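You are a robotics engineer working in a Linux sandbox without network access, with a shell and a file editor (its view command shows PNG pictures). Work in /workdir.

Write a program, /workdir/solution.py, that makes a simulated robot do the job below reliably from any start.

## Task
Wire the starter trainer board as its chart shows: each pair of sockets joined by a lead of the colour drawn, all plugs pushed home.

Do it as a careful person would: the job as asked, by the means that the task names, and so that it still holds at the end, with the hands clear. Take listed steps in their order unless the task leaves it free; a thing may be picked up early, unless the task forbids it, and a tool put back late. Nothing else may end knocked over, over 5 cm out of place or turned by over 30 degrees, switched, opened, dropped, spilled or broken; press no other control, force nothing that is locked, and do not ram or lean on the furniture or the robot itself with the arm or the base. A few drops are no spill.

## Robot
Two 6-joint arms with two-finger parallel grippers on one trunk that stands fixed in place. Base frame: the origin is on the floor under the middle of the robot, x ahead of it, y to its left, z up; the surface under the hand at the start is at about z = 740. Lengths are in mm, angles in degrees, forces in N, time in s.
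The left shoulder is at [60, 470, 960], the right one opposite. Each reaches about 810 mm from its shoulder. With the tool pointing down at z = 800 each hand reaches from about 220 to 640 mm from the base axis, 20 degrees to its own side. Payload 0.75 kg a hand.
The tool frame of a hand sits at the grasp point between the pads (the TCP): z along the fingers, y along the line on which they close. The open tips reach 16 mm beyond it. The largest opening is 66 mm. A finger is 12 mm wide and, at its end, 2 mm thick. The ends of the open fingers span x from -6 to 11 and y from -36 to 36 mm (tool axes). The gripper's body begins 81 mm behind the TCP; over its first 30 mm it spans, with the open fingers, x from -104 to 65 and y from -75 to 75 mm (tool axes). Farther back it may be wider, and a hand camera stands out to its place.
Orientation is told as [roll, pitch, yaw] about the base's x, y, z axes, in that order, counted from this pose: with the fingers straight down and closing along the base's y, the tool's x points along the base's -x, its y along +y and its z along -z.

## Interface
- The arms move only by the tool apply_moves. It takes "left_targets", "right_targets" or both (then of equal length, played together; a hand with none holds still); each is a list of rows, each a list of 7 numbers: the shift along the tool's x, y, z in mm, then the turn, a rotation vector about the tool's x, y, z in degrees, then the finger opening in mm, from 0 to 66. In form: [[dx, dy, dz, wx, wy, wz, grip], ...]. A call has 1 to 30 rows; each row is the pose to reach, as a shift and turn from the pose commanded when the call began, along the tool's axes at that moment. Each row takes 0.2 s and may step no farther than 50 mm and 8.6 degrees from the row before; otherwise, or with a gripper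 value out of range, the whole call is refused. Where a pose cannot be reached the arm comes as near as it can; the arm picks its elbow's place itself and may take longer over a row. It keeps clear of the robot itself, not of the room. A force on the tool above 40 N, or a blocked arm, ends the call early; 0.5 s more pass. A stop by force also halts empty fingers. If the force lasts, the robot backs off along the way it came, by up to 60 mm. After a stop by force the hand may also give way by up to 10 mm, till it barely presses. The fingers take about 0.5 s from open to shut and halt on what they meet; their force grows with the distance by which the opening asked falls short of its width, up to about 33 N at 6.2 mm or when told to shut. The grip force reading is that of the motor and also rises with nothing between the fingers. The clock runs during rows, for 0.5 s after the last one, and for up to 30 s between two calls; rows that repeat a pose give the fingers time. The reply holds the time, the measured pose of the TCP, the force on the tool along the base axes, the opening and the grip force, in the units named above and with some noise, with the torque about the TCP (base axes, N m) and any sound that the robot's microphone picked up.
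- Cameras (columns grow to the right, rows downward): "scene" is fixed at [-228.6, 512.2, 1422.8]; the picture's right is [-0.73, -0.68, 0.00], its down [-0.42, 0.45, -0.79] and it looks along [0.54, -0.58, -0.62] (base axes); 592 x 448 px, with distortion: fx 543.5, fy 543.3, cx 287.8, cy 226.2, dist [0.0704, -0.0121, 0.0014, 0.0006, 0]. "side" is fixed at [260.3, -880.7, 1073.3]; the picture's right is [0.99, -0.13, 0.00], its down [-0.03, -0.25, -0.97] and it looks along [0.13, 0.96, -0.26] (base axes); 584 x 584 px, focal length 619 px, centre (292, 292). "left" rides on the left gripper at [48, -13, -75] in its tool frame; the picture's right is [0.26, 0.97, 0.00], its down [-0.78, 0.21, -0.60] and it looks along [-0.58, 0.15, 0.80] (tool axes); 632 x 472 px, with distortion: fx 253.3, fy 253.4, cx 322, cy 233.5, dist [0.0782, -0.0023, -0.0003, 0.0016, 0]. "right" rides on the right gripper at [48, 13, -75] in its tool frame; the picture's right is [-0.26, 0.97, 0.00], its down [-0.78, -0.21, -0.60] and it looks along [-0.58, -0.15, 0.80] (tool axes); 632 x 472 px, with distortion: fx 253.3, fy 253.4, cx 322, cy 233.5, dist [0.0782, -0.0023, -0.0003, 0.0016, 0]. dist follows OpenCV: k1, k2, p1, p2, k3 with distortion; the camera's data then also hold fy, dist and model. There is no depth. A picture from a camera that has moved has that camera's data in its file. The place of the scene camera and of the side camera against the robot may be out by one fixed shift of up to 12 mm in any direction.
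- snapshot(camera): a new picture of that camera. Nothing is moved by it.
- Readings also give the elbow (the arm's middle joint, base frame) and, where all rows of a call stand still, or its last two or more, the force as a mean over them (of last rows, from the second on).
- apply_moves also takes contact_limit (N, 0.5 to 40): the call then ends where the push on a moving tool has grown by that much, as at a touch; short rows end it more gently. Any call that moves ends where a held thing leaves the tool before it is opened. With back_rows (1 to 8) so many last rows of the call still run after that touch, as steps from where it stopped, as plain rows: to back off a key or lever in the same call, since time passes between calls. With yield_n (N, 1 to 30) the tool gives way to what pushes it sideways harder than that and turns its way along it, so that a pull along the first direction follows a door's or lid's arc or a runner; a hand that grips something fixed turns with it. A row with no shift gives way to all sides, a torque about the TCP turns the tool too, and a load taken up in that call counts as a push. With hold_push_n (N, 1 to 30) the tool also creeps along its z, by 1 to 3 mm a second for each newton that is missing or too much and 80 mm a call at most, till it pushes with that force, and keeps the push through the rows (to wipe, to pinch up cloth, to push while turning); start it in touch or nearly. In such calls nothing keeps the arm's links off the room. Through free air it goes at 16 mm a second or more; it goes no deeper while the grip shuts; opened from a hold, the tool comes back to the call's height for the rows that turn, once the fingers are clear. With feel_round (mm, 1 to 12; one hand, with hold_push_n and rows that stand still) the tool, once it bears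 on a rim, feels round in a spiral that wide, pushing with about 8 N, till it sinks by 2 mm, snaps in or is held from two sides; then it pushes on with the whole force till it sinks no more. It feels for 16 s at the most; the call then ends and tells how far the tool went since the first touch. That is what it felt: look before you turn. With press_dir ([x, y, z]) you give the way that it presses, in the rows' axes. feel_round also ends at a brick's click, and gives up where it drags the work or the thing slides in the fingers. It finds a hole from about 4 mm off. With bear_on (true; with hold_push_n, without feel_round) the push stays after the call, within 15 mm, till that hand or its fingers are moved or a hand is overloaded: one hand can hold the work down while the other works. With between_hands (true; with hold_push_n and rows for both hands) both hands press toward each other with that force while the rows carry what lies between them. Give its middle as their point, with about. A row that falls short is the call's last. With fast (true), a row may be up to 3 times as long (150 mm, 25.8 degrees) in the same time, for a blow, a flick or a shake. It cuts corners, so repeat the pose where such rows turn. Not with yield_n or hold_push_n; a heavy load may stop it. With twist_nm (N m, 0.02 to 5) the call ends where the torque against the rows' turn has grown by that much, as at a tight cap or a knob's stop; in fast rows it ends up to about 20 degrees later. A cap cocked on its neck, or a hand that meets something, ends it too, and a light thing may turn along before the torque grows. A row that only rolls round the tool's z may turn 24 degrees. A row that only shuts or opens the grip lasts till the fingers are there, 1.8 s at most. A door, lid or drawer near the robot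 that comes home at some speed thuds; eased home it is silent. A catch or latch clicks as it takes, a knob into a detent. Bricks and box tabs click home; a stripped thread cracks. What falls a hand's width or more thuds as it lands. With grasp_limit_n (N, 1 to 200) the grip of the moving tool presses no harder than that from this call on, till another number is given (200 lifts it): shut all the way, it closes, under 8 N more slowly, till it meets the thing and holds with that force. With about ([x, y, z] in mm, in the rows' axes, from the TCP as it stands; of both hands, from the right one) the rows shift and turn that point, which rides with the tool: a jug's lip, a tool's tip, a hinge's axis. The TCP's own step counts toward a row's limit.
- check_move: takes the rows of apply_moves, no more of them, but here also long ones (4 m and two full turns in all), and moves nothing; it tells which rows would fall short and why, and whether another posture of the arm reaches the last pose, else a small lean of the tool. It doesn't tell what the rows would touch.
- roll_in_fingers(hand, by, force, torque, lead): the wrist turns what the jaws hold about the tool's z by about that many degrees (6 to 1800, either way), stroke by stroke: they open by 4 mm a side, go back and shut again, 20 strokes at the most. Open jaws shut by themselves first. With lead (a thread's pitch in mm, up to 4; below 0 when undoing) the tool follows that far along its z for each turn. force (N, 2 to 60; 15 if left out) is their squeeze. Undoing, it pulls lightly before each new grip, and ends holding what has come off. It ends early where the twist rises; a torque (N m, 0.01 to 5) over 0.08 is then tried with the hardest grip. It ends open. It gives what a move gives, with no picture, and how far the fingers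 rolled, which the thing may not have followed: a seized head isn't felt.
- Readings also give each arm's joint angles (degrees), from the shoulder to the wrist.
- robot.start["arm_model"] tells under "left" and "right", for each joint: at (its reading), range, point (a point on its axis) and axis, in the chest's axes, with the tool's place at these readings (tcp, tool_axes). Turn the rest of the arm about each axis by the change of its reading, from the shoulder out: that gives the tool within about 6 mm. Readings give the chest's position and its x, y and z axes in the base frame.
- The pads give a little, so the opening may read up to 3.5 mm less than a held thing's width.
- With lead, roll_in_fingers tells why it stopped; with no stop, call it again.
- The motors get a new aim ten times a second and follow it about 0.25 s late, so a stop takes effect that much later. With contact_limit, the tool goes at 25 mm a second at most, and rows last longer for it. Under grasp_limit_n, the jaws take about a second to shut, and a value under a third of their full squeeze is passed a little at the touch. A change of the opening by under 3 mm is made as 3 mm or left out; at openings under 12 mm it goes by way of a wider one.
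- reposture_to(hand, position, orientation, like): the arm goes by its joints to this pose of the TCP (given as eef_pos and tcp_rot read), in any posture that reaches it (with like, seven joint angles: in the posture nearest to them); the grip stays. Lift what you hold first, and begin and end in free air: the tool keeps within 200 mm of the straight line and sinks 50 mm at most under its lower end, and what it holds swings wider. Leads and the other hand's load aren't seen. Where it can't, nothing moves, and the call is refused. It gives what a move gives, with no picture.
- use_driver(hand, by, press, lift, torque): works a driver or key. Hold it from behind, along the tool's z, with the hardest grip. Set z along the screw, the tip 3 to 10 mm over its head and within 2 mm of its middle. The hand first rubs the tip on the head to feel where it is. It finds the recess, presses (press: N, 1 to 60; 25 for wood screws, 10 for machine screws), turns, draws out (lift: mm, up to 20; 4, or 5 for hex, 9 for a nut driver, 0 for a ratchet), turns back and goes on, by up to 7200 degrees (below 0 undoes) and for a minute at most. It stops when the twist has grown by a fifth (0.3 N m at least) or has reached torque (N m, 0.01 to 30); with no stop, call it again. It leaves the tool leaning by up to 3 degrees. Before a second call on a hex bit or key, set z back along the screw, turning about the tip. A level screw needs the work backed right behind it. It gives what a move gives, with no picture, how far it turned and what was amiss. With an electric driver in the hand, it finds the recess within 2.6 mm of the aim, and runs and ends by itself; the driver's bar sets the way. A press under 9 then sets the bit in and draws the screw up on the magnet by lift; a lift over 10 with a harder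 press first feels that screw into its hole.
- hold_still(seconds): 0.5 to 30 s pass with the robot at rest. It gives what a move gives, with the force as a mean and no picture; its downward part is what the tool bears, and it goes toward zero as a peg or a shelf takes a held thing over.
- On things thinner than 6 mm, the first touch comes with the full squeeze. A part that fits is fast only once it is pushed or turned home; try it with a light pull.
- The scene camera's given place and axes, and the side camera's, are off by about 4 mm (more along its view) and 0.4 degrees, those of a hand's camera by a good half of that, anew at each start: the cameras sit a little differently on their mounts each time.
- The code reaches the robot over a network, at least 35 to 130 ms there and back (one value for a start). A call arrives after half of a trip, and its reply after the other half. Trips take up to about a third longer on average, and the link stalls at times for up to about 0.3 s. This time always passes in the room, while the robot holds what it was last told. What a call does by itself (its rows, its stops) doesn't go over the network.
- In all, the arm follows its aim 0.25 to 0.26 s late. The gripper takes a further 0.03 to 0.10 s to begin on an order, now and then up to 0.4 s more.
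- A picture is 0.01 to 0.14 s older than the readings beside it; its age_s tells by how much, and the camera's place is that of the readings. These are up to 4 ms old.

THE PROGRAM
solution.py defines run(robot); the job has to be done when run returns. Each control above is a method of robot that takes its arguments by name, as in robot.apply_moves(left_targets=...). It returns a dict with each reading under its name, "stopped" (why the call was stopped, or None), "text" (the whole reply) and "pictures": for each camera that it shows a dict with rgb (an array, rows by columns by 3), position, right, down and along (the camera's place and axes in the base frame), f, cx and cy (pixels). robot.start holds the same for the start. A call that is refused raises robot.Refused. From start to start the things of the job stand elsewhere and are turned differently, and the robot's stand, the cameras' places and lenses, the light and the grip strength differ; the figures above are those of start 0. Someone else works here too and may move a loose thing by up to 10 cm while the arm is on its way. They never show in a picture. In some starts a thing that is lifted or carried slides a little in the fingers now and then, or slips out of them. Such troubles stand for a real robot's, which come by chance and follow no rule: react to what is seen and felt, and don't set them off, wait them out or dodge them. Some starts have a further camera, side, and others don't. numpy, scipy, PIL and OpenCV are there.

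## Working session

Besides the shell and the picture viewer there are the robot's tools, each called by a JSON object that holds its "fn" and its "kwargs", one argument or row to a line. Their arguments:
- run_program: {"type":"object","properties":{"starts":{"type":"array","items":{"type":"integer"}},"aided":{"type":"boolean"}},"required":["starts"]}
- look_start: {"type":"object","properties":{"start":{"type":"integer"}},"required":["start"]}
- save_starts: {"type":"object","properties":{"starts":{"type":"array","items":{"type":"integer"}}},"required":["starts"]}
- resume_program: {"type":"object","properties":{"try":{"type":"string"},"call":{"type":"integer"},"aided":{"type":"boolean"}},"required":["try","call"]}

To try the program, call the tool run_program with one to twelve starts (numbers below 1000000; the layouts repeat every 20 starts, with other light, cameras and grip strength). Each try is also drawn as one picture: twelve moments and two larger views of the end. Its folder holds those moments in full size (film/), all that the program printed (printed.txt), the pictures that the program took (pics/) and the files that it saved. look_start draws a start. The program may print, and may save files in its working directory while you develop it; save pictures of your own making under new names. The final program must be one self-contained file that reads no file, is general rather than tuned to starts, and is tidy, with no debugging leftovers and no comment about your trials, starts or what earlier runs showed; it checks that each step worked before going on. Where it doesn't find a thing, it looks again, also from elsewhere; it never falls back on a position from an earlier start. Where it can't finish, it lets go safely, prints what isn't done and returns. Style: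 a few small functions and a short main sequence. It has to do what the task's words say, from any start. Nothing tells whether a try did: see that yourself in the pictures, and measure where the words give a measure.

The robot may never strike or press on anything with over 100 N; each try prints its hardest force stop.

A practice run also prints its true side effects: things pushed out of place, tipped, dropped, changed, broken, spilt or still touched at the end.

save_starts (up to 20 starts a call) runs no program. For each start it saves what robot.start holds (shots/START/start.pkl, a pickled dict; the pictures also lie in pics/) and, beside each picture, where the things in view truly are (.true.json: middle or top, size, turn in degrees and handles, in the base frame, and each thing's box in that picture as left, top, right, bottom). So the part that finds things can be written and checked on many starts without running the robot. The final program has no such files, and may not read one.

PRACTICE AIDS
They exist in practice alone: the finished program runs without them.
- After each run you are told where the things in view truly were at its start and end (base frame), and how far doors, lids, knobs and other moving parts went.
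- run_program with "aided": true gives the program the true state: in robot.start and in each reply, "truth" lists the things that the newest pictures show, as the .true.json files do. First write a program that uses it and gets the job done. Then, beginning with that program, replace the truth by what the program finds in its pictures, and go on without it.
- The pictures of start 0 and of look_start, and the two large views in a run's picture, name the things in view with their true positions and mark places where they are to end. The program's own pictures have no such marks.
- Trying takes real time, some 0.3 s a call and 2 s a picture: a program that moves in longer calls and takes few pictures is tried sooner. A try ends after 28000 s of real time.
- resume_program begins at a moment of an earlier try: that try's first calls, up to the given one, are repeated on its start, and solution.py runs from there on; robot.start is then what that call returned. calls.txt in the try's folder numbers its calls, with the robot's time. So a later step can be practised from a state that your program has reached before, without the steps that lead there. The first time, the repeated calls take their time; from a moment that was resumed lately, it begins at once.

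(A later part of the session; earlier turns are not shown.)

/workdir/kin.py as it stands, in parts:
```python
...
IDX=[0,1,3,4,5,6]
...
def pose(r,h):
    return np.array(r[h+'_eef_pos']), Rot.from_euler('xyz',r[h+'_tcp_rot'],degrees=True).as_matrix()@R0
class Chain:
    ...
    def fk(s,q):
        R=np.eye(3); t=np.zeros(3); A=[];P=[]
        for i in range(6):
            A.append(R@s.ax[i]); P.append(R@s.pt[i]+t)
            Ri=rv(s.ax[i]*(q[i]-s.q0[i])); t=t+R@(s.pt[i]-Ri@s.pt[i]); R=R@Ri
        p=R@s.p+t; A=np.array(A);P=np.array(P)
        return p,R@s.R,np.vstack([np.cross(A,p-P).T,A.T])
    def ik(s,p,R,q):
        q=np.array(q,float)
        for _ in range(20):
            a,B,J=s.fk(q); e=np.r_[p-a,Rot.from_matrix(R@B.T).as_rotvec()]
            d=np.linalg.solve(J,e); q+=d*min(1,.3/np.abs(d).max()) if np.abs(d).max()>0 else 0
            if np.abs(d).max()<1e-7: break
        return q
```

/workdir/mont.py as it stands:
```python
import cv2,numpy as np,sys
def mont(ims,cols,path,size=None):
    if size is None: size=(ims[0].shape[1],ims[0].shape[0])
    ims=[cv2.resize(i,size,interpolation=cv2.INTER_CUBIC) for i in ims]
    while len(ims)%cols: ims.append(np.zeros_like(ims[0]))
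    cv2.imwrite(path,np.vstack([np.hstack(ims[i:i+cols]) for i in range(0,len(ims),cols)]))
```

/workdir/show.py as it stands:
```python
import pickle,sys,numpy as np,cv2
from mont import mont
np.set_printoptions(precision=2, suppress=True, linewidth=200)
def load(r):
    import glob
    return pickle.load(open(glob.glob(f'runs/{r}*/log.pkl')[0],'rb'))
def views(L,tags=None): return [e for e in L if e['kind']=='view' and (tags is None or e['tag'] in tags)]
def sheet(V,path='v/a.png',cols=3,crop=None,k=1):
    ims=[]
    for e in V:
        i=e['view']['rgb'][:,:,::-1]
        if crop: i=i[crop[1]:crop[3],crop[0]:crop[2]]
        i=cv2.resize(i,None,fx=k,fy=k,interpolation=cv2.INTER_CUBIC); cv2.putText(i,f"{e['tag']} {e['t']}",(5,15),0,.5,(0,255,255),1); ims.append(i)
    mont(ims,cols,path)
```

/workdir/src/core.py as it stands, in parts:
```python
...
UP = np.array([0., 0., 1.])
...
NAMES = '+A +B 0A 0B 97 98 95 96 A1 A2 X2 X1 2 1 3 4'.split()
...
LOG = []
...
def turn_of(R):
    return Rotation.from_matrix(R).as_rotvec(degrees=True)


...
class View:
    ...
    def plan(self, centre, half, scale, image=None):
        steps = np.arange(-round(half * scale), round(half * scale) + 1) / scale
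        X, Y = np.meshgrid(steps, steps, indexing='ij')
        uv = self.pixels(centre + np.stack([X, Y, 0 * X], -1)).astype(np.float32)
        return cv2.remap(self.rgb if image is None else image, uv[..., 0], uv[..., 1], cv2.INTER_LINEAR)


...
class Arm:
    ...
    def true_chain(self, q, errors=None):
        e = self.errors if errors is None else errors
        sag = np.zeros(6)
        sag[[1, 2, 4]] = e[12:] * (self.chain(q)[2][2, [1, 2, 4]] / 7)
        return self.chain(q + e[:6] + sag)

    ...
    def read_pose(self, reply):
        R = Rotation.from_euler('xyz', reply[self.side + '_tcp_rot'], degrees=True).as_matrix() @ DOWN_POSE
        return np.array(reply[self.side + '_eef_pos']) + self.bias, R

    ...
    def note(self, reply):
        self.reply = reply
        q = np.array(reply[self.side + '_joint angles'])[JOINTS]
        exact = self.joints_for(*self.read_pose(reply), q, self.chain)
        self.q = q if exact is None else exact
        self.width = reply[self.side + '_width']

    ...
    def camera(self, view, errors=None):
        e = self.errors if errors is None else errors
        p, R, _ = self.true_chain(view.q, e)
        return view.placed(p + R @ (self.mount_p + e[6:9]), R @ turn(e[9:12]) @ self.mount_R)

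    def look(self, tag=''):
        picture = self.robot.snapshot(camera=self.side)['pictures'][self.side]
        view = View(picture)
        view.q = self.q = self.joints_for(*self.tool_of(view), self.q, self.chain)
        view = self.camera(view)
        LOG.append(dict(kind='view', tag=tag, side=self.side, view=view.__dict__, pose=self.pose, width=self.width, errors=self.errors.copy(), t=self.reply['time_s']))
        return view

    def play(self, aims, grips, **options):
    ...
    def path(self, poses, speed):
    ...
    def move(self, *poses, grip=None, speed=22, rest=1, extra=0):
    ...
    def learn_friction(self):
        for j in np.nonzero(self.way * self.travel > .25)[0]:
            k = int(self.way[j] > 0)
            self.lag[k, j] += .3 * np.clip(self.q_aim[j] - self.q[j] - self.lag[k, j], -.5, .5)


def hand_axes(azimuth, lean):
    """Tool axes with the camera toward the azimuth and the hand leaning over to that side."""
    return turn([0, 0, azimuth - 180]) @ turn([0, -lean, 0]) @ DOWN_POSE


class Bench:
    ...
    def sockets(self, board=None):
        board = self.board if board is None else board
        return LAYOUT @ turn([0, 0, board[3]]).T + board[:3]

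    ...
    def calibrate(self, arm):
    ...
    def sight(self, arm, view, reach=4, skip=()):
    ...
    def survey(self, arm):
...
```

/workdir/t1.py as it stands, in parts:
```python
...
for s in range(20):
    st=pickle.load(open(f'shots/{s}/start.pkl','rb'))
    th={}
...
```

```bash
cd /workdir; grep -v -E '^(left_|right_|chest|time_|cal|match|sight)' runs/006*/printed.txt; python3 -c "
from show import *
V=views(load('006'),['pre','around','closed','lifted','near','push','left'])
sheet(V[:18],cols=6,crop=(215,40,415,260),k=1.6)
"
```

```text
[[-0.25 -1.36 -0.26  0.01 -0.23 -0.44]
 [ 0.12  0.57  0.4   0.29  0.15  0.01]]
  settle [-0.81  0.98  1.41] [ 0.25  0.16 -0.16]
  settle [0.83 1.35 1.24] [ 0.56 -0.1  -0.07]
  settle [-0.3   1.75  0.22] [ 0.4   0.03 -0.26]
  settle [-0.53  0.66 -0.1 ] [-0.01 -0.01  0.36]
  settle [-0.52  0.66 -0.1 ] [0.05 0.07 0.19]
  settle [-0.93  0.99  1.05] [0.39 0.21 0.24]
  settle [-0.27  0.49  0.63] [ 0.15 -0.08  0.14]
  settle [-0.07  0.79  0.43] [ 0.15 -0.08  0.14]
  settle [-0.49  0.3   0.02] [-0.02  0.19 -0.13]
closed 10.4 32.8 [-0.58  0.3   0.02]
lift 5 [0.4  0.58 6.36] [2.1, 0.6, -8.6] 10.4
lift 10 [ 0.52  0.42 11.09] [5.6, 3.8, -8.2] 10.4
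lift 15 [-0.    1.02 17.41] [0.3, -0.9, -8.5] 10.4
lift 25 [-0.51  1.33 26.05] [0.3, -0.4, -7.1] 10.4
lift 40 [-0.55  1.42 41.22] [-1.1, -0.8, -6.9] 10.4
  settle [ 1.16 -1.42  0.03] [-0.08 -0.14 -0.05]
  settle [ 1.05 -0.01 -0.28] [-0.24 -0.01  0.05]
  settle [1.05 0.08 2.03] [ 0.14 -0.18 -0.03]
  settle [ 1.54 -0.22  1.93] [ 0.15 -0.32 -0.15]
  settle [ 0.14 -0.12  1.32] [ 0.07 -0.25 -0.05]
push 0 [0.39 0.47 0.45] [ 0.15 -0.33  0.13] [1.0, 1.1, 4.6] 10.4 None
push -3 [ 0.91 -0.22 -2.85] [-0.09 -0.14  0.03] [-2.0, -2.1, 4.6] 10.4 None
push -6 [ 0.83 -0.03 -4.63] [ 0.14 -0.33 -0.18] [0.2, -0.9, 8.2] 10.4 None
push -9 [ 0.83 -0.13 -5.63] [ 0.14 -0.33 -0.18] [-3.8, -6.0, 9.7] 10.4 None
push -12 [ 0.77 -0.03 -9.71] [ 0.07 -0.28 -0.09] [-0.9, -1.5, 9.8] 10.4 None
push -15 [  1.49   0.37 -10.5 ] [ 0.3  -0.47 -0.09] [-0.3, -2.2, 13.5] 10.4 None
push -18 [  2.11   0.96 -11.28] [ 0.53 -0.67  0.1 ] [-2.2, -3.0, 16.5] 10.4 None
push -22 [  2.29   1.05 -11.39] [ 0.55 -0.8  -0.12] [-6.6, -12.6, 24.4] 10.4 None
push -26 [  2.73   1.45 -12.26] [ 0.77 -0.86  0.09] [-8.3, -11.3, 26.9] 10.4 None
push -30 [  3.34   2.33 -14.44] [ 1.09 -1.25  0.16] [-5.7, -11.3, 30.2] 10.4 None
right joints allow a turn about the tool's z of: [150.0, -190.0]
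  settle [0.08 0.76 1.24] [0.51 0.01 0.03]
  settle [-0.36  0.75 -0.39] [ 0.22 -0.11 -0.04]
  settle [ 0.15  0.06 -0.18] [ 0.22 -0.02  0.06]
  settle [-0.38  0.08  0.36] [0.07 0.26 0.3 ]
closed 10.4 33.5 [-0.38  0.08 -0.04]
lift 5 [-0.07 -0.06  5.14] [-0.8, -0.9, -8.8] 10.4
lift 10 [0.8  0.05 8.63] [1.2, 0.2, -7.1] 10.4
lift 15 [ 0.73 -0.14 14.38] [-0.8, -1.5, -7.8] 10.4
lift 25 [ 0.86  2.41 26.02] [4.5, 2.8, -6.5] 10.4
lift 40 [-0.82  1.37 39.26] [0.4, -1.7, -7.0] 10.4
  settle [ 1.9  -0.38 -0.14] [-0.23 -0.07  0.04]
  settle [-0.19 -0.37 -1.72] [ 0.01  0.36 -0.49]
  settle [ 0.4  -0.69 -1.23] [-0.24  0.02  0.33]
  settle [ 0.22  0.32 -1.21] [ 0.13  0.17 -0.17]
  settle [ 0.2  -0.79 -1.63] [-0.14 -0.06  0.05]
push 0 [ 0.42  0.4  -0.82] [ 0.05 -0.04 -0.  ] [-5.4, -8.3, 1.5] 10.4 None
push -3 [ 0.32  0.09 -3.22] [-0.06  0.04  0.07] [-0.3, 0.3, 3.2] 10.4 None
push -6 [ 0.43 -0.01 -4.71] [-0.06  0.04  0.07] [-0.6, 1.0, 6.8] 10.4 None
push -9 [ 0.52 -0.12 -6.12] [-0.05 -0.05 -0.14] [-0.7, -2.4, 9.5] 10.4 None
push -12 [ 1.43  0.07 -7.01] [ 0.08 -0.35  0.18] [-2.1, 0.8, 13.6] 10.4 None
push -15 [ 1.53  0.16 -7.02] [ 0.09 -0.44 -0.02] [-3.5, -4.3, 14.8] 10.4 None
push -18 [ 2.03  0.56 -7.41] [ 0.19 -0.53  0.  ] [-5.9, -4.4, 19.9] 10.5 None
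push -22 [ 2.12  0.64 -7.53] [ 0.23 -0.92 -0.1 ] [-7.2, -7.2, 25.0] 10.5 None
push -26 [ 2.44  0.43 -8.6 ] [ 0.54 -1.1   0.07] [-12.2, -12.3, 28.0] 10.5 None
STOPPED time_s: 99.1
right joints allow a turn about the tool's z of: [110.0, -230.0]
stops so far: 1, the hardest at 40 N
stopped in row 6 (right hand): the force on the tool passed its limit at 40 N (the readings are from after the stop); the commanded pose is now the measured one
push -30 [ 2.32  0.42 -9.12] [ 0.45 -1.2  -0.36] [-0.4, -1.9, 3.0] 10.5 None
right joints allow a turn about the tool's z of: [110.0, -230.0]
stops so far: 1, the hardest at 40 N
stopped in row 6 (right hand): the force on the tool passed its limit at 40 N (the readings are from after the stop); the commanded pose is now the measured one
  settle [ 0.89 -0.85 23.21] [ 1.07 -1.46  0.12]
  settle [ 1.6  -0.16 21.81] [ 1.08 -1.55 -0.01]
  settle [ 2.    0.33 21.41] [ 1.09 -1.65 -0.04]
  settle [ 2.6   0.83 21.71] [ 1.09 -1.65  0.07]
  settle [ 2.6   0.73 21.31] [ 1.08 -1.55 -0.01]
  settle [ 2.22  1.53 21.77] [ 0.91 -1.6  -0.16]
  settle [ 4.25  0.62 20.66] [ 0.9  -1.61 -0.06]
  settle [ 3.34  0.13 20.56] [ 0.78 -1.43 -0.  ]
  settle [ 3.35  0.62 20.36] [ 0.88 -1.42 -0.01]
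  settle [ 4.27  1.59 21.27] [ 1.22 -1.77  0.08]
closed 0.0 22.7 [ 4.27  1.69 21.17]
lift 5 [ 1.77  0.91 30.03] [0.0, 2.3, -6.2] 0.0
lift 10 [ 2.26 -0.07 30.73] [-4.9, -3.8, 4.0] 0.0
lift 15 [ 1.21 -0.02 34.43] [-5.3, -5.6, 0.8] 0.0
lift 25 [-2.07 -1.51 36.1 ] [-0.4, -0.3, -6.1] 0.0
lift 40 [ 0.96 -0.07 64.3 ] [2.1, 0.1, -8.0] 0.0
  settle [ 2.81  0.39 19.12] [ 0.59 -1.42  0.32]
  settle [ 2.82 -0.91 16.71] [ 0.51 -1.53  0.39]
  settle [ 2.93 -0.51 16.82] [ 0.59 -1.42  0.31]
  settle [ 3.44  0.28 17.12] [ 0.81 -1.59  0.05]
  settle [ 3.93  0.58 17.22] [ 0.82 -1.68  0.03]
push 0 [ 3.17  0.87 18.04] [ 1.02 -1.66  0.01] [1.1, 2.7, 4.0] 0.0 None
push -3 [ 3.59 -0.03 14.73] [ 0.82 -1.69  0.11] [-2.6, -3.8, 2.6] 0.0 None
push -6 [ 2.81  0.87 12.94] [ 0.89 -1.49  0.16] [-3.0, -4.0, 2.4] 0.0 None
push -9 [4.12 0.17 9.22] [ 0.71 -1.71  0.  ] [-0.3, 1.0, 3.0] 0.0 None
push -12 [4.24 0.47 5.82] [ 0.71 -1.71 -0.01] [-0.2, -0.1, 2.8] 0.0 None
push -15 [3.7  1.06 4.25] [ 1.11 -1.67  0.17] [1.5, 2.5, 4.1] 0.0 None
push -18 [4.31 0.95 0.44] [ 1.03 -1.88  0.01] [-0.7, -3.3, 2.9] 0.0 None
push -22 [ 4.82  0.86 -3.67] [ 0.81 -1.81 -0.16] [-5.1, -11.4, 1.6] 0.0 None
push -26 [ 4.    0.45 -7.04] [ 1.11 -1.69  0.34] [0.7, 1.5, 4.1] 0.0 None
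push -30 [  4.92   0.95 -11.65] [ 1.02 -1.8   0.31] [-3.3, -5.7, 2.5] 0.0 None
right joints allow a turn about the tool's z of: [210.0, -140.0]
stops so far: 1, the hardest at 40 N
  settle [ 4.55  1.86 20.18] [ 1.26 -1.69  0.48]
  settle [ 2.87  2.26 18.18] [ 1.3  -1.27 -0.43]
  settle [ 3.25  1.56 17.47] [ 1.03 -1.5   0.27]
  settle [ 2.38  2.36 17.18] [ 1.3  -1.18 -0.13]
  settle [ 3.15  1.06 16.86] [ 0.92 -1.41 -0.13]
  settle [ 3.52  2.97 17.92] [ 1.4  -1.5   0.23]
  settle [ 3.22  2.87 16.21] [ 1.28 -1.41 -0.18]
  settle [ 4.14  3.36 16.23] [ 1.5  -1.6   0.32]
  settle [ 3.93  3.16 16.22] [ 1.39 -1.5  -0.08]
  settle [ 3.93  3.16 16.22] [ 1.39 -1.5  -0.08]
closed 0.0 25.6 [ 4.03  3.16 16.12]
lift 5 [ 1.49  1.95 29.59] [-0.3, 0.6, -7.5] 0.0
lift 10 [ 3.74  2.23 26.41] [-2.8, -1.2, 3.8] 0.0
lift 15 [-1.16 -2.51 26.31] [-2.4, -3.7, -0.7] 0.0
lift 25 [-3.64 -4.36 28.25] [-1.3, -1.8, -6.2] 0.0
lift 40 [ 0.36  0.69 62.74] [0.0, -1.1, -6.6] 0.0
  settle [ 3.53  1.89 14.83] [ 1.02 -1.65 -0.15]
  settle [ 3.15  1.   11.23] [ 0.77 -1.18 -0.07]
  settle [ 3.15  0.79 11.12] [ 0.68 -1.29 -0.07]
  settle [ 2.36  0.8  10.43] [ 0.76 -1.08 -0.17]
  settle [ 2.37  1.3  10.34] [ 0.97 -1.17 -0.26]
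push 0 [ 2.48  1.2  12.34] [ 0.97 -1.17 -0.17] [1.6, 0.7, 4.4] 0.0 None
push -3 [1.4  0.99 6.83] [ 0.76 -1.1   0.21] [-2.1, -2.9, 1.9] 0.0 None
push -6 [2.23 1.69 5.15] [ 0.96 -1.08  0.12] [-3.1, -3.6, 3.5] 0.0 None
push -9 [2.74 2.19 2.96] [ 1.06 -1.17 -0.09] [-0.3, -0.1, 4.3] 0.0 None
push -12 [2.57 2.29 0.07] [ 1.16 -1.17 -0.29] [0.8, 1.3, 3.8] 0.0 None
push -15 [ 3.08  1.29 -3.85] [ 0.85 -1.1  -0.21] [-0.7, -2.8, 3.3] 0.0 None
push -18 [ 2.5   1.38 -6.24] [ 0.94 -1.1  -0.21] [0.4, 2.4, 4.7] 0.0 None
push -22 [  3.24   1.68 -10.93] [ 1.05 -1.19 -0.22] [-2.1, -4.5, 2.2] 0.0 None
push -26 [  4.05   2.07 -13.93] [ 1.06 -1.4  -0.33] [0.9, 1.2, 3.7] 0.0 None
push -30 [  2.88   1.27 -17.83] [ 0.94 -1.12  0.06] [1.5, 2.3, 4.8] 0.0 None
right joints allow a turn about the tool's z of: [120.0, -230.0]
stops so far: 1, the hardest at 40 N
```

View /workdir/v/a.png

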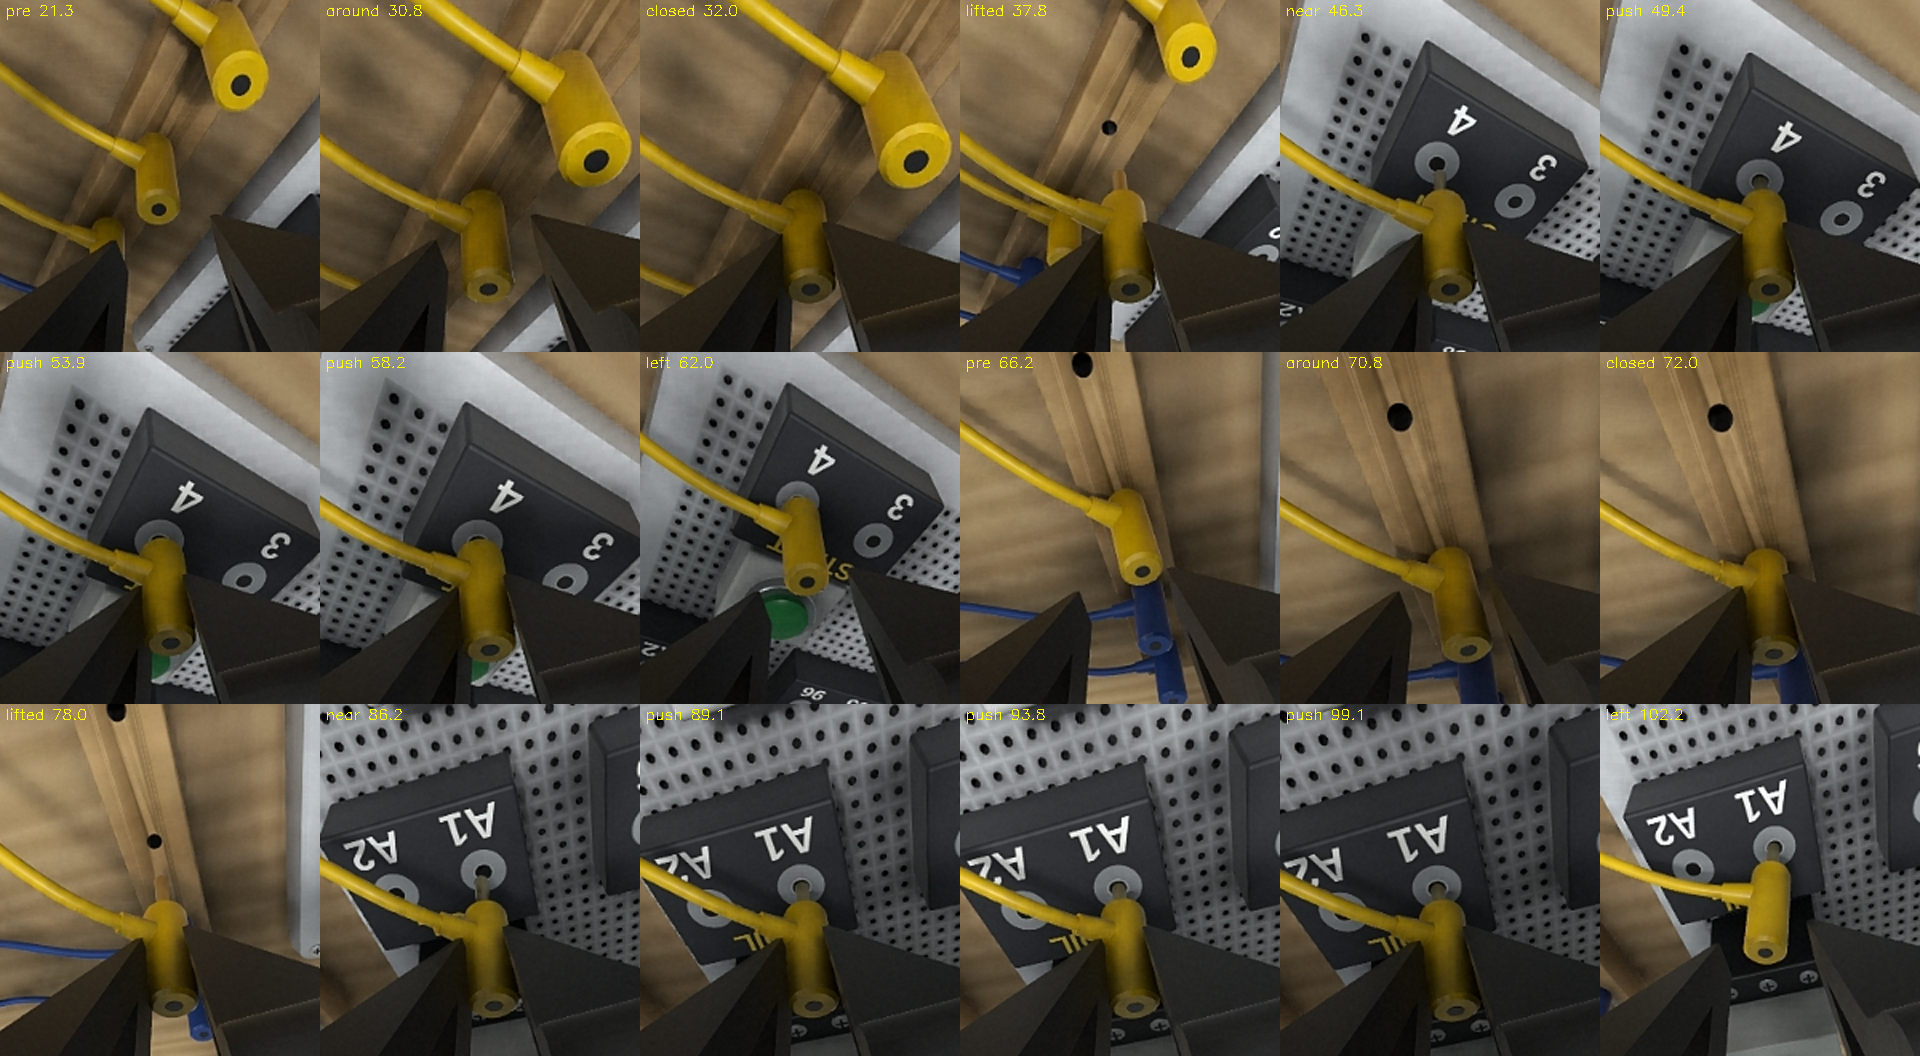

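```bash
cd /workdir; cat > t3.py <<'E'
from kin import *
from show import *
from scipy.optimize import least_squares
st=pickle.load(open('shots/0/start.pkl','rb'))
h='right'; ch=Chain(st,h); D=[]
for e in pickle.load(open('runs/003_start0/log.pkl','rb')):
    if e['h']!=h: continue
    r=e['r']; q=np.radians(np.array(r[h+'_joint angles'])[IDX]); p,R=pose(r,h)
    qm=ch.ik(p,R,q); qc=ch.ik(*e['cmd'],q); J=ch.fk(q)[2]; J[:3]/=1000
    D.append((J,qc-qm,np.r_[r.get(h+'_mean force',r[h+'_force']),r[h+'_wrist_torque']]))
n0=len(D)
for e in load('006'):
    if e['kind']=='move' and e['side']==h and 5<e['reply']['time_s']<98:
        r=e['reply']; J=ch.fk(np.radians(e['q']))[2]; J[:3]/=1000
        D.append((J,np.radians(e['aims'][-1]-e['q']),np.r_[r[h+'_force'],r[h+'_wrist_torque']]))
def model(x,kind):
    out=[]
    for J,e,W in D:
        tau=x[:6]*(e-np.radians(x[6:12]))
        if kind==0: w=-np.linalg.solve(J.T,tau)
        elif kind==1:
            A=J.T*np.r_[1,1,1,x[12],x[12],x[12]]; w=-np.linalg.solve(A.T@A+x[13]**2*np.eye(6),A.T@tau)*np.r_[1,1,1,x[12],x[12],x[12]]
        elif kind==2:
            w=-np.linalg.solve(J@J.T+np.diag([x[13]**2]*3+[x[12]**2]*3),J@tau)
        out.append((w-W)*np.r_[1,1,1,20,20,20])
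    return np.array(out)
for kind in range(3):
    r=least_squares(lambda x:model(x,kind).ravel(),np.r_[60,150,150,20,40,10,np.zeros(6),.1,.02],loss='soft_l1')
    print(kind,r.x,model(r.x,kind).std(0))
for J,e,W in D[n0:]:
    if W[2]>8: print(np.degrees(e),W,-J.T@W)
E
python3 t3.py; python3 -c "
from mont import *
import glob
f=sorted(glob.glob('runs/006*/pics/*side.png')); print(f)
mont([cv2.imread(x)[250:540,130:480] for x in f[1:3]],2,'v/a.png',(875,725))"
```

```text
0 [ 7.81 10.16 16.16 -1.28 21.2   0.95  0.55  0.54  1.02 -1.05  0.39 -0.35  0.1   0.02] [4.61 6.42 6.09 3.46 2.8  1.07]
1 [ 59.93 143.57 155.19  24.62  45.    18.22   0.05  -0.15  -0.03   0.2   -0.11  -0.26   0.    -0.  ] [3.09 4.22 3.55 4.54 3.12 1.16]
2 [ 68.42 156.73 299.5   83.79 159.07 105.45   0.04  -0.11  -0.     0.1    0.03  -0.16   2.01   0.  ] [2.77 3.71 3.58 3.38 2.79 1.62]
[ 0.09  0.89  0.25  0.77 -0.12 -0.75] [ 0.2  -0.9   8.2  -0.41  0.24 -0.06] [ 0.32  2.73  1.34  0.1  -0.25 -0.02]
[-0.08  1.19  0.03  0.69 -0.46 -0.84] [-3.8  -6.    9.7  -0.19  0.11 -0.01] [-0.03  2.67 -0.65 -0.02 -1.13  0.01]
[-0.08  1.    0.34  0.65 -0.4  -0.72] [-0.9  -1.5   9.8  -0.45  0.26 -0.09] [ 0.1   3.16  1.23  0.01 -0.42 -0.05]
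[-0.04  1.33  0.32  0.74 -0.41 -0.76] [-0.3  -2.2  13.5  -0.48  0.26 -0.07] [ 0.43  4.59  2.01  0.16 -0.35 -0.02]
[-0.    1.64  0.32  0.74 -0.41 -0.52] [-2.2  -3.   16.5  -0.49  0.24 -0.1 ] [-0.02  5.57  2.1   0.04 -0.47 -0.04]
[ 0.11  2.21  0.15  0.96 -1.02 -0.74] [ -6.6  -12.6   24.4   -0.34   0.17  -0.1 ] [ 0.51  7.37 -0.09  0.08 -1.98 -0.06]
[ 0.02  2.68  0.41  0.61 -1.24 -0.32] [ -8.3  -11.3   26.9   -0.52   0.16  -0.08] [-0.37  8.28  0.5  -0.01 -1.88 -0.  ]
[ 0.13  2.97  0.29  1.1  -0.95 -0.36] [ -5.7  -11.3   30.2   -0.55   0.26  -0.06] [ 0.5   9.73  1.76  0.22 -1.56  0.  ]
[ 0.22  0.76  0.35 -1.01 -0.16  1.16] [-1.5   0.4   8.1  -0.21  0.21 -0.12] [-0.39  2.95  1.27 -0.04 -0.2  -0.06]
[ 0.14  0.96  0.53 -0.41 -0.73  0.32] [-0.7  -2.4   9.5  -0.34  0.32 -0.11] [ 0.62  3.67  1.22  0.28 -0.77 -0.01]
[-0.01  1.25  0.45 -0.23 -0.61  0.54] [-2.1   0.8  13.6  -0.45  0.32 -0.15] [-0.84  5.77  2.89  0.09 -0.32 -0.02]
[ 0.13  1.57  0.55  0.23 -1.02  0.37] [-3.5  -4.3  14.8  -0.47  0.28 -0.1 ] [ 0.23  5.64  1.38  0.33 -1.32  0.03]
[-0.03  1.85  0.65  0.16 -1.24  0.51] [-5.9  -4.4  19.9  -0.65  0.2  -0.05] [-0.63  7.74  2.1   0.38 -1.53  0.13]
[ 0.02  2.37  0.54  0.34 -1.49  0.08] [-7.2  -7.2  25.   -0.6   0.3  -0.15] [-0.11  9.69  2.34  0.43 -2.05  0.02]
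[-0.26  2.89  0.23  0.49 -1.29  0.11] [-12.2  -12.3   28.    -0.54   0.08  -0.02] [-0.37 10.26  0.68  0.4  -3.1   0.13]
['runs/006_start0/pics/000_side.png', 'runs/006_start0/pics/068_side.png', 'runs/006_start0/pics/117_side.png', 'runs/006_start0/pics/173_side.png', 'runs/006_start0/pics/226_side.png']
```

View /workdir/v/a.png

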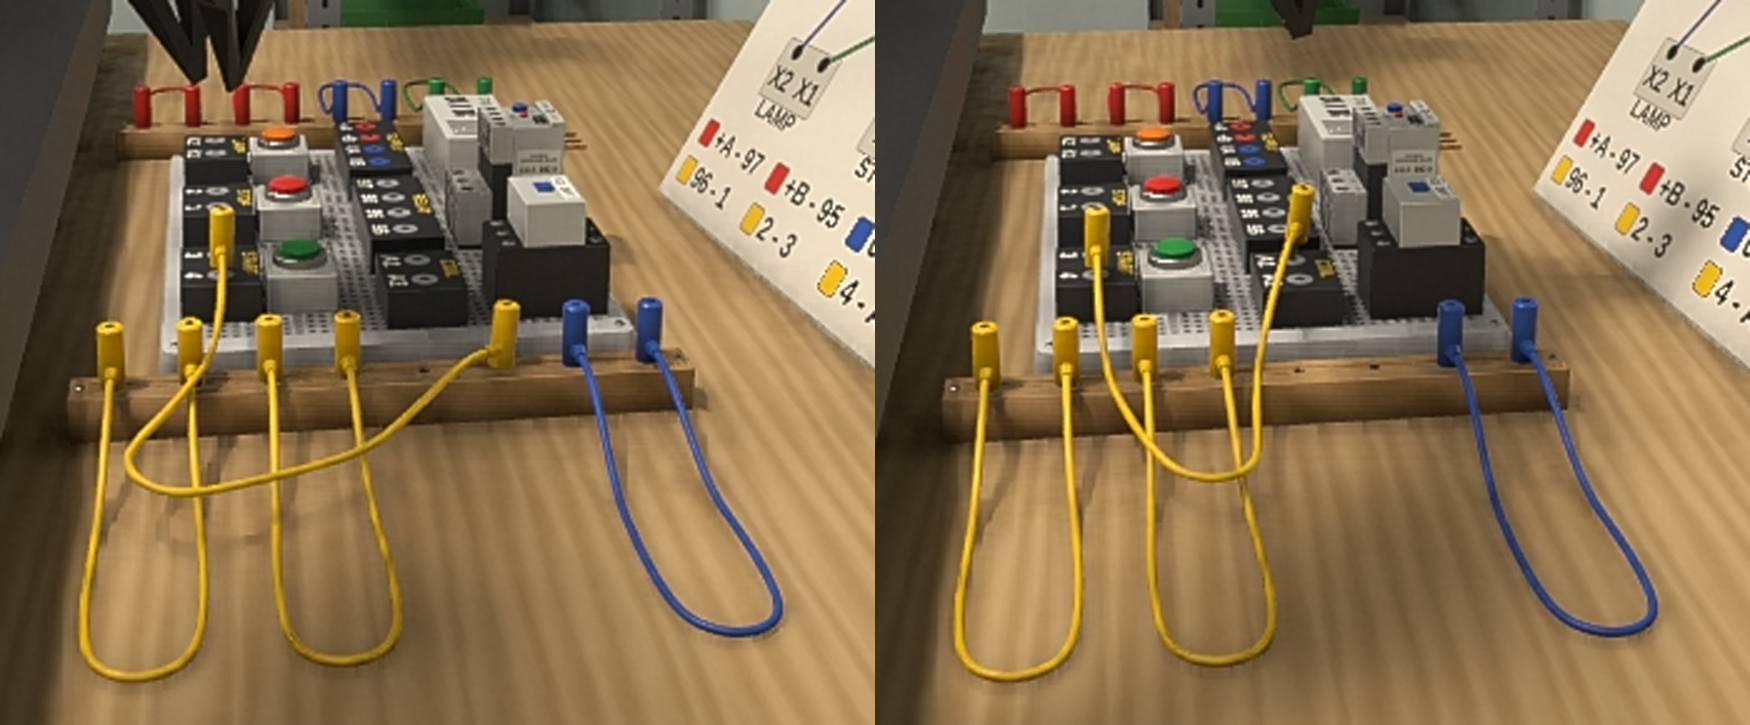

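```bash
cd /workdir; cat > src/e3.py <<'E'

def settle(arm, p, R, tol=.6, tries=5, **kw):
    for k in range(tries):
        arm.move((p, R), **kw)
        arm.learn_friction()
        miss = arm.pose[0] - p
        if np.linalg.norm(miss) < tol:
            break
    print('  settle', k, miss, turn_of(arm.pose[1] @ R.T))

def extra_text(r):
    return [l for l in r['text'].split('\n') if not l.startswith(('left_','right_','chest','time')) and 'joints allow' not in l]

def resync(arm):
    r = arm.reply
    arm.note(arm.robot.reposture_to(hand=arm.side, position=r[arm.side + '_eef_pos'], orientation=r[arm.side + '_tcp_rot']))
    arm.aim = arm.read_pose(r)
    print('resync', arm.read_pose(arm.reply)[0] - arm.aim[0], extra_text(arm.reply))

def main(robot):
    b = Bench(robot)
    b.board = np.array([322, 0, 778, 0.])
    L, Rr = b.arms['left'], b.arms['right']
    L.move((np.array([300, 330, 1000.]), hand_axes(180, 0)))
    arm = Rr
    b.survey(arm)
    skip = []
    for pi, sock, az, lean in [(28, 'A1', -135, 15)]:
        top = b.plugs[pi - 16]
        R = hand_axes(az, lean)
        g = top + UP * 0
        arm.move((g + UP * 70, R), (g + UP * 28, R), grip=24)
        v = arm.look('pre'); b.sight(arm, v, skip=skip); b.calibrate(arm)
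        settle(arm, g, R, speed=8)
        arm.play([arm.q_aim] * 2, [0, 0])
        arm.look('closed')
        p, R = arm.pose
        tip = R.T @ (top - UP * 46 - p)
        arm.move((p + UP * 40, R), speed=8)
        arm.look('lifted')
        skip.append(pi)
        s = b.sockets()[NAMES.index(sock)]
        at = s - R @ tip
        arm.move((at + UP * 55, R), (at + UP * 15, R))
        v = arm.look('over'); b.sight(arm, v, skip=skip); b.calibrate(arm)
        def show(tag):
            print(tag, arm.pose[0] - at, turn_of(arm.pose[1] @ R.T), arm.reply['right_force'], arm.reply['right_wrist_torque'], arm.q_aim - arm.q, extra_text(arm.reply))
        for method in 'AEBCD':
            settle(arm, at + UP * 3, R, speed=8)
            arm.look('near' + method)
            arm.move((at - UP * 4, R), speed=4)
            show('in')
            if method in 'AE':
                K = np.array([1.2, 4, 4, 1, 1.5, 1]) if method == 'A' else np.array([1.2, 4, 2.5, 1, 1.5, 1])
                for F in (4, 8, 12, 16, 20, 24, 28):
                    J = arm.true_chain(arm.q)[2]
                    z = arm.pose[0][2] - at[2]
                    arm.move((at + UP * (z - 1.5), R), speed=5, extra=-np.degrees(J[2]) / 1000 * F / K)
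                    show('F%d' % F)
                arm.look('push' + method)
            else:
                opt = dict(hold_push_n=25, press_dir=[float(v) for v in arm.aim[1].T @ -UP])
                if method == 'C': opt['yield_n'] = 2
                if method == 'D': opt['feel_round'] = 3
                arm.play([arm.q_aim] * 15, [0] * 15, **opt)
                show(method)
                arm.look('push' + method)
                resync(arm)
            arm.move(arm.pose)
            show('relaxed')
            arm.look('relaxed' + method)
            p = arm.pose[0]
            for F in (4, 8, 12, 16, 20, 24):
                J = arm.true_chain(arm.q)[2]
                z = arm.pose[0][2] - at[2]
                if z > -3: break
                arm.move((p * [1, 1, 0] + UP * (at[2] + z + 1.5), R), speed=5, extra=np.degrees(J[2]) / 1000 * F / np.array([1.2, 4, 4, 1, 1.5, 1]))
                show('pull%d' % F)
            arm.move((at + UP * 10, R), speed=8)

def run(robot):
    try:
        main(robot)
    finally:
        pickle.dump(LOG, open('log.pkl', 'wb'))
E
cat src/core.py src/e3.py > solution.py
```

```text
(no output)
```

{"fn": "run_program", "kwargs": {
  "starts": [0]
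}}

```text
start 0: the program crashed; ended at 46 s after 40 calls; force stops 0; side effects: tr yellow a is still touched; picture: runs/007_start0/film.png
truly, at the start (base frame, mm): red patch lead middle [237.0, 323.0, 750.0]; red banana plug middle [219.0, 220.0, 769.0], turned 180.0 degrees; red banana plug middle [255.0, 220.0, 769.0], turned 180.0 degrees; red patch lead middle [309.0, 323.0, 750.0]; red banana plug middle [291.0, 220.0, 769.0], turned 180.0 degrees; red banana plug middle [327.0, 220.0, 769.0], turned 180.0 degrees; blue patch lead middle [381.0, 323.0, 750.0]; blue banana plug middle [363.0, 220.0, 769.0], turned 180.0 degrees; blue banana plug middle [399.0, 220.0, 769.0], turned 180.0 degrees; green patch lead middle [453.0, 323.0, 750.0]; green banana plug middle [435.0, 220.0, 769.0], turned 180.0 degrees; green banana plug middle [471.0, 220.0, 769.0], turned 180.0 degrees; yellow patch lead middle [237.0, -323.0, 750.0]; yellow banana plug middle [219.0, -220.0, 769.0], turned 0.0 degrees; yellow banana plug middle [255.0, -220.0, 769.0], turned 0.0 degrees; yellow patch lead middle [309.0, -323.0, 750.0]
truly, at the end (base frame, mm): red patch lead middle [237.0, 323.0, 750.0]; red banana plug middle [219.0, 220.0, 769.0], turned 180.0 degrees; red banana plug middle [255.0, 220.0, 769.0], turned 180.0 degrees; red patch lead middle [309.0, 323.0, 750.0]; red banana plug middle [291.0, 220.0, 769.0], turned 180.0 degrees; red banana plug middle [327.0, 220.0, 769.0], turned 180.0 degrees; blue patch lead middle [381.0, 323.0, 750.0]; blue banana plug middle [363.0, 220.0, 769.0], turned 180.0 degrees; blue banana plug middle [399.0, 220.0, 769.0], turned 180.0 degrees; green patch lead middle [453.0, 323.0, 750.0];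 green banana plug middle [435.0, 220.0, 769.0], turned 180.0 degrees; green banana plug middle [471.0, 220.0, 769.0], turned 180.0 degrees; yellow patch lead middle [237.0, -323.0, 750.0]; yellow banana plug middle [219.0, -220.0, 769.0], turned 0.0 degrees; yellow banana plug middle [255.0, -220.0, 769.0], turned 0.0 degrees; yellow patch lead middle [309.0, -323.0, 750.0]
4, 27, 28, 29] [-0.32 -0.35  0.  ]
cal right [-0.09 -0.46  0.53  1.05 -0.61  5.3   2.32  0.73 -2.18 -0.07 -0.19  0.01 -0.29  0.66 -0.22] [0.09 0.25]
sight [27, 28] [0.08 0.38 0.  ]
cal right [-0.1  -0.39  0.6   1.07 -0.58  5.27  2.5   0.57 -2.25 -0.11 -0.23  0.02 -0.27  0.83 -0.35] [0.1  0.28]
  settle 4 [-0.13  2.08  1.68] [ 0.45  0.03 -0.07]
sight [1, 5, 6, 7, 8, 9, 30, 31] [0.06 0.08 0.  ]
cal right [-0.1  -0.38  0.55  1.06 -0.56  5.28  2.56  0.55 -2.2  -0.11 -0.24  0.02 -0.28  0.8  -0.32] [0.11 0.28]
  settle 4 [-0.56  0.14 -0.34] [-0.03  0.09 -0.22]
in [ 0.07  0.48 -3.37] [ 0.11 -0.04 -0.14] [0.4, 2.2, 4.7] [-0.2, 0.23, -0.02] [-0.07  0.83  0.27  0.02 -0.15  0.03] []
F4 [ 0.39  0.46 -5.67] [ 0.19 -0.11 -0.04] [3.1, 2.7, 8.0] [-0.22, 0.1, -0.01] [-0.02  1.15  0.47  0.06  0.34 -0.23] []
F8 [ -0.33  -0.08 -10.31] [-0.05  0.08 -0.05] [-0.4, -0.6, 7.9] [0.19, -0.25, 0.04] [-0.06  1.36  0.49  0.03  0.64 -0.08] []
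F12 [ -0.    -0.31 -12.91] [ 0.1  -0.05  0.04] [3.4, 4.5, 17.3] [-0.32, 0.16, 0.0] [ 0.01  2.14  0.91  0.05  0.6  -0.09] []
F16 [ -0.22  -0.22 -14.53] [-0.05 -0.06  0.01] [-1.4, -2.2, 18.1] [0.15, -0.08, -0.03] [0.09 2.7  0.78 0.19 0.62 0.09] []
F20 [  0.1   -0.23 -16.33] [-0.    0.15  0.16] [0.6, 1.1, 22.5] [-0.32, 0.15, 0.02] [ 0.07  3.09  1.2  -0.09  0.44  0.27] ['heard: snap']
F24 [  0.2   -0.44 -16.73] [ 0.07  0.09 -0.24] [5.1, 4.7, 27.5] [-0.15, 0.2, -0.05] [ 0.2   3.78  1.91 -0.07  0.51  0.13] []
F28 [ -0.19  -0.45 -17.23] [ 0.09 -0.06  0.13] [6.5, 7.0, 30.7] [-0.26, 0.16, 0.0] [ 0.16  4.32  1.76 -0.03  0.87  0.04] []
Traceback (most recent call last):
  File "solution.py", line 386, in run
    main(robot)
    ~~~~^^^^^^^
  File "solution.py", line 372, in main
    arm.move(arm.pose)
    ~~~~~~~~^^^^^^^^^^
  File "solution.py", line 236, in move
    self.play(aims[k:k + 30], [grip] * len(aims[k:k + 30]))
    ~~~~~~~~~^^^^^^^^^^^^^^^^^^^^^^^^^^^^^^^^^^^^^^^^^^^^^^
  File "solution.py", line 204, in play
    reply = self.robot.apply_moves(**{self.side + '_targets': rows}, **options)
Refused: row 1 steps farther than a row can; nothing moved
```

```bash
cd /workdir; grep -v -E '^(left_|right_|chest|time_|cal|match|sight)' runs/007*/printed.txt; python3 -c "
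from show import *
V=views(load('007'))[6:]
sheet(V[:18],cols=6,crop=(245,90,385,240),k=2.2)
"
```

```text
  settle 4 [-0.13  2.08  1.68] [ 0.45  0.03 -0.07]
  settle 4 [-0.56  0.14 -0.34] [-0.03  0.09 -0.22]
in [ 0.07  0.48 -3.37] [ 0.11 -0.04 -0.14] [0.4, 2.2, 4.7] [-0.2, 0.23, -0.02] [-0.07  0.83  0.27  0.02 -0.15  0.03] []
F4 [ 0.39  0.46 -5.67] [ 0.19 -0.11 -0.04] [3.1, 2.7, 8.0] [-0.22, 0.1, -0.01] [-0.02  1.15  0.47  0.06  0.34 -0.23] []
F8 [ -0.33  -0.08 -10.31] [-0.05  0.08 -0.05] [-0.4, -0.6, 7.9] [0.19, -0.25, 0.04] [-0.06  1.36  0.49  0.03  0.64 -0.08] []
F12 [ -0.    -0.31 -12.91] [ 0.1  -0.05  0.04] [3.4, 4.5, 17.3] [-0.32, 0.16, 0.0] [ 0.01  2.14  0.91  0.05  0.6  -0.09] []
F16 [ -0.22  -0.22 -14.53] [-0.05 -0.06  0.01] [-1.4, -2.2, 18.1] [0.15, -0.08, -0.03] [0.09 2.7  0.78 0.19 0.62 0.09] []
F20 [  0.1   -0.23 -16.33] [-0.    0.15  0.16] [0.6, 1.1, 22.5] [-0.32, 0.15, 0.02] [ 0.07  3.09  1.2  -0.09  0.44  0.27] ['heard: snap']
F24 [  0.2   -0.44 -16.73] [ 0.07  0.09 -0.24] [5.1, 4.7, 27.5] [-0.15, 0.2, -0.05] [ 0.2   3.78  1.91 -0.07  0.51  0.13] []
F28 [ -0.19  -0.45 -17.23] [ 0.09 -0.06  0.13] [6.5, 7.0, 30.7] [-0.26, 0.16, 0.0] [ 0.16  4.32  1.76 -0.03  0.87  0.04] []
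Traceback (most recent call last):
  File "solution.py", line 386, in run
    main(robot)
    ~~~~^^^^^^^
  File "solution.py", line 372, in main
    arm.move(arm.pose)
    ~~~~~~~~^^^^^^^^^^
  File "solution.py", line 236, in move
    self.play(aims[k:k + 30], [grip] * len(aims[k:k + 30]))
    ~~~~~~~~~^^^^^^^^^^^^^^^^^^^^^^^^^^^^^^^^^^^^^^^^^^^^^^
  File "solution.py", line 204, in play
    reply = self.robot.apply_moves(**{self.side + '_targets': rows}, **options)
Refused: row 1 steps farther than a row can; nothing moved
```

View /workdir/v/a.png

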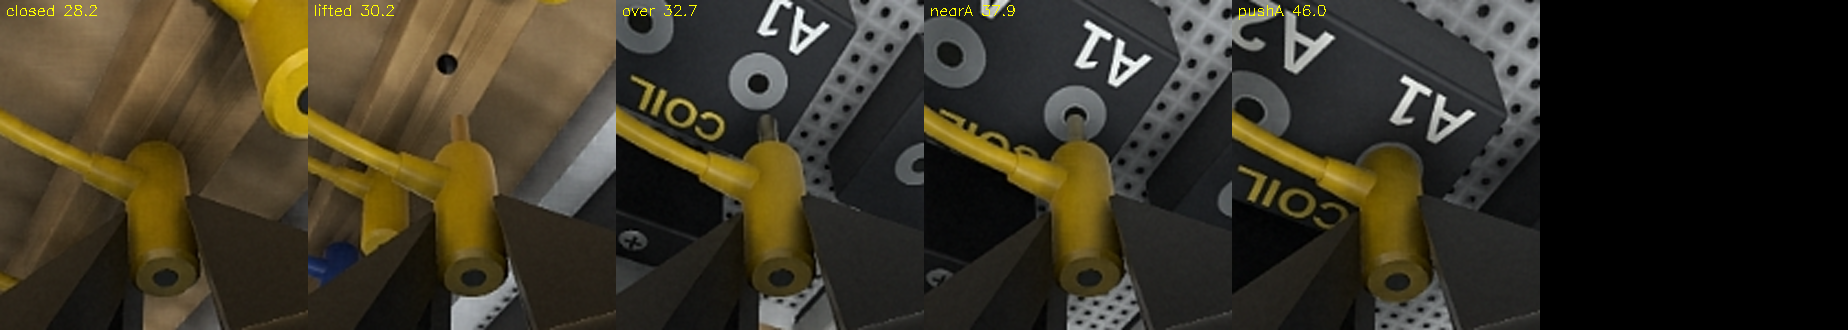

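```bash
cd /workdir; cat > t4.py <<'E'
import sys; sys.path.insert(0,'src')
from core import *
from show import *
# colour clouds of hand cameras
im=np.zeros((4*300,5*400,3),np.uint8)
for s in range(20):
    st=pickle.load(open(f'shots/{s}/start.pkl','rb'))
    for h in('left','right'):
        rgb=cv2.GaussianBlur(st['pictures'][h]['rgb'],(0,0),.7)[:260].reshape(-1,3)
        hsv=cv2.cvtColor(rgb[None].astype(np.float32)/255,cv2.COLOR_RGB2HSV)[0]
        k=hsv[:,2]>.15
        x=(((hsv[k,0]+40)%360)/360*399*1.2).clip(0,399).astype(int)+400*(s%5); y=((1-hsv[k,1])*299).astype(int)+300*(s//5)
        im[y,x]=rgb[k][:,::-1]
for i in range(5):
    for hh in range(0,280,20): im[:,i*400+int((hh+40)/360*399*1.2)][::10]=255 if hh%60==0 else 100
cv2.imwrite('v/a.png',im)
# geometry: plan views at several heights from two calibrated views
L=load('007'); V=views(L,['survey'])
def mk(e):
    v=View.__new__(View); v.__dict__=e['view']; return v
st=pickle.load(open('shots/0/start.pkl','rb')); arm=Arm(type('R',(),{'start':st})(),'right'); arm.errors=views(L)[-1]['errors']
vs=[arm.camera(mk(e)) for e in V]
from scipy import ndimage as ni
zs=np.arange(738,850,1.); c=np.array([340,-40,0.]); cost=[]
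for z in zs:
    P=[v.plan(c+[0,0,z],200,1.5).astype(np.float32).mean(2) for v in vs]
    best=np.full(P[0].shape,-1.); tot=0
    N=[(p-ni.uniform_filter(p,11)) for p in P]; S=[ni.uniform_filter(n*n,11)+9 for n in N]
    for a in range(5):
        for b in range(a): tot=tot+np.clip(ni.uniform_filter(N[a]*N[b],11)/np.sqrt(S[a]*S[b]),0,1)**3
    cost.append(tot)
cost=np.array(cost); Z=zs[cost.argmax(0)]; ok=cost.max(0)>.7
col=cv2.applyColorMap(((Z-738)/112*255).astype(np.uint8),cv2.COLORMAP_TURBO)*ok[...,None]
col=cv2.resize(col[::-1,::-1].astype(np.uint8),None,fx=2,fy=2,interpolation=0)
for x in range(160,540,20):
    for y in range(-220,160,20):
        i,j=int((x-140)*1.5),int((y+240)*1.5)
        if ok[i,j] and (Z[i,j]>781): cv2.putText(col,str(int(Z[i,j])),(1200-2*j-12,1200-2*i),0,.4,(255,255,255))
    cv2.putText(col,str(x),(0,1200-int((x-140)*3)),0,.4,(255,255,255))
for y in range(-220,160,20): cv2.putText(col,str(y),(1200-int((y+240)*3)-10,1195),0,.4,(255,255,255))
cv2.imwrite('v/b.png',col)
E
python3 t4.py
```

```text
(no output)
```

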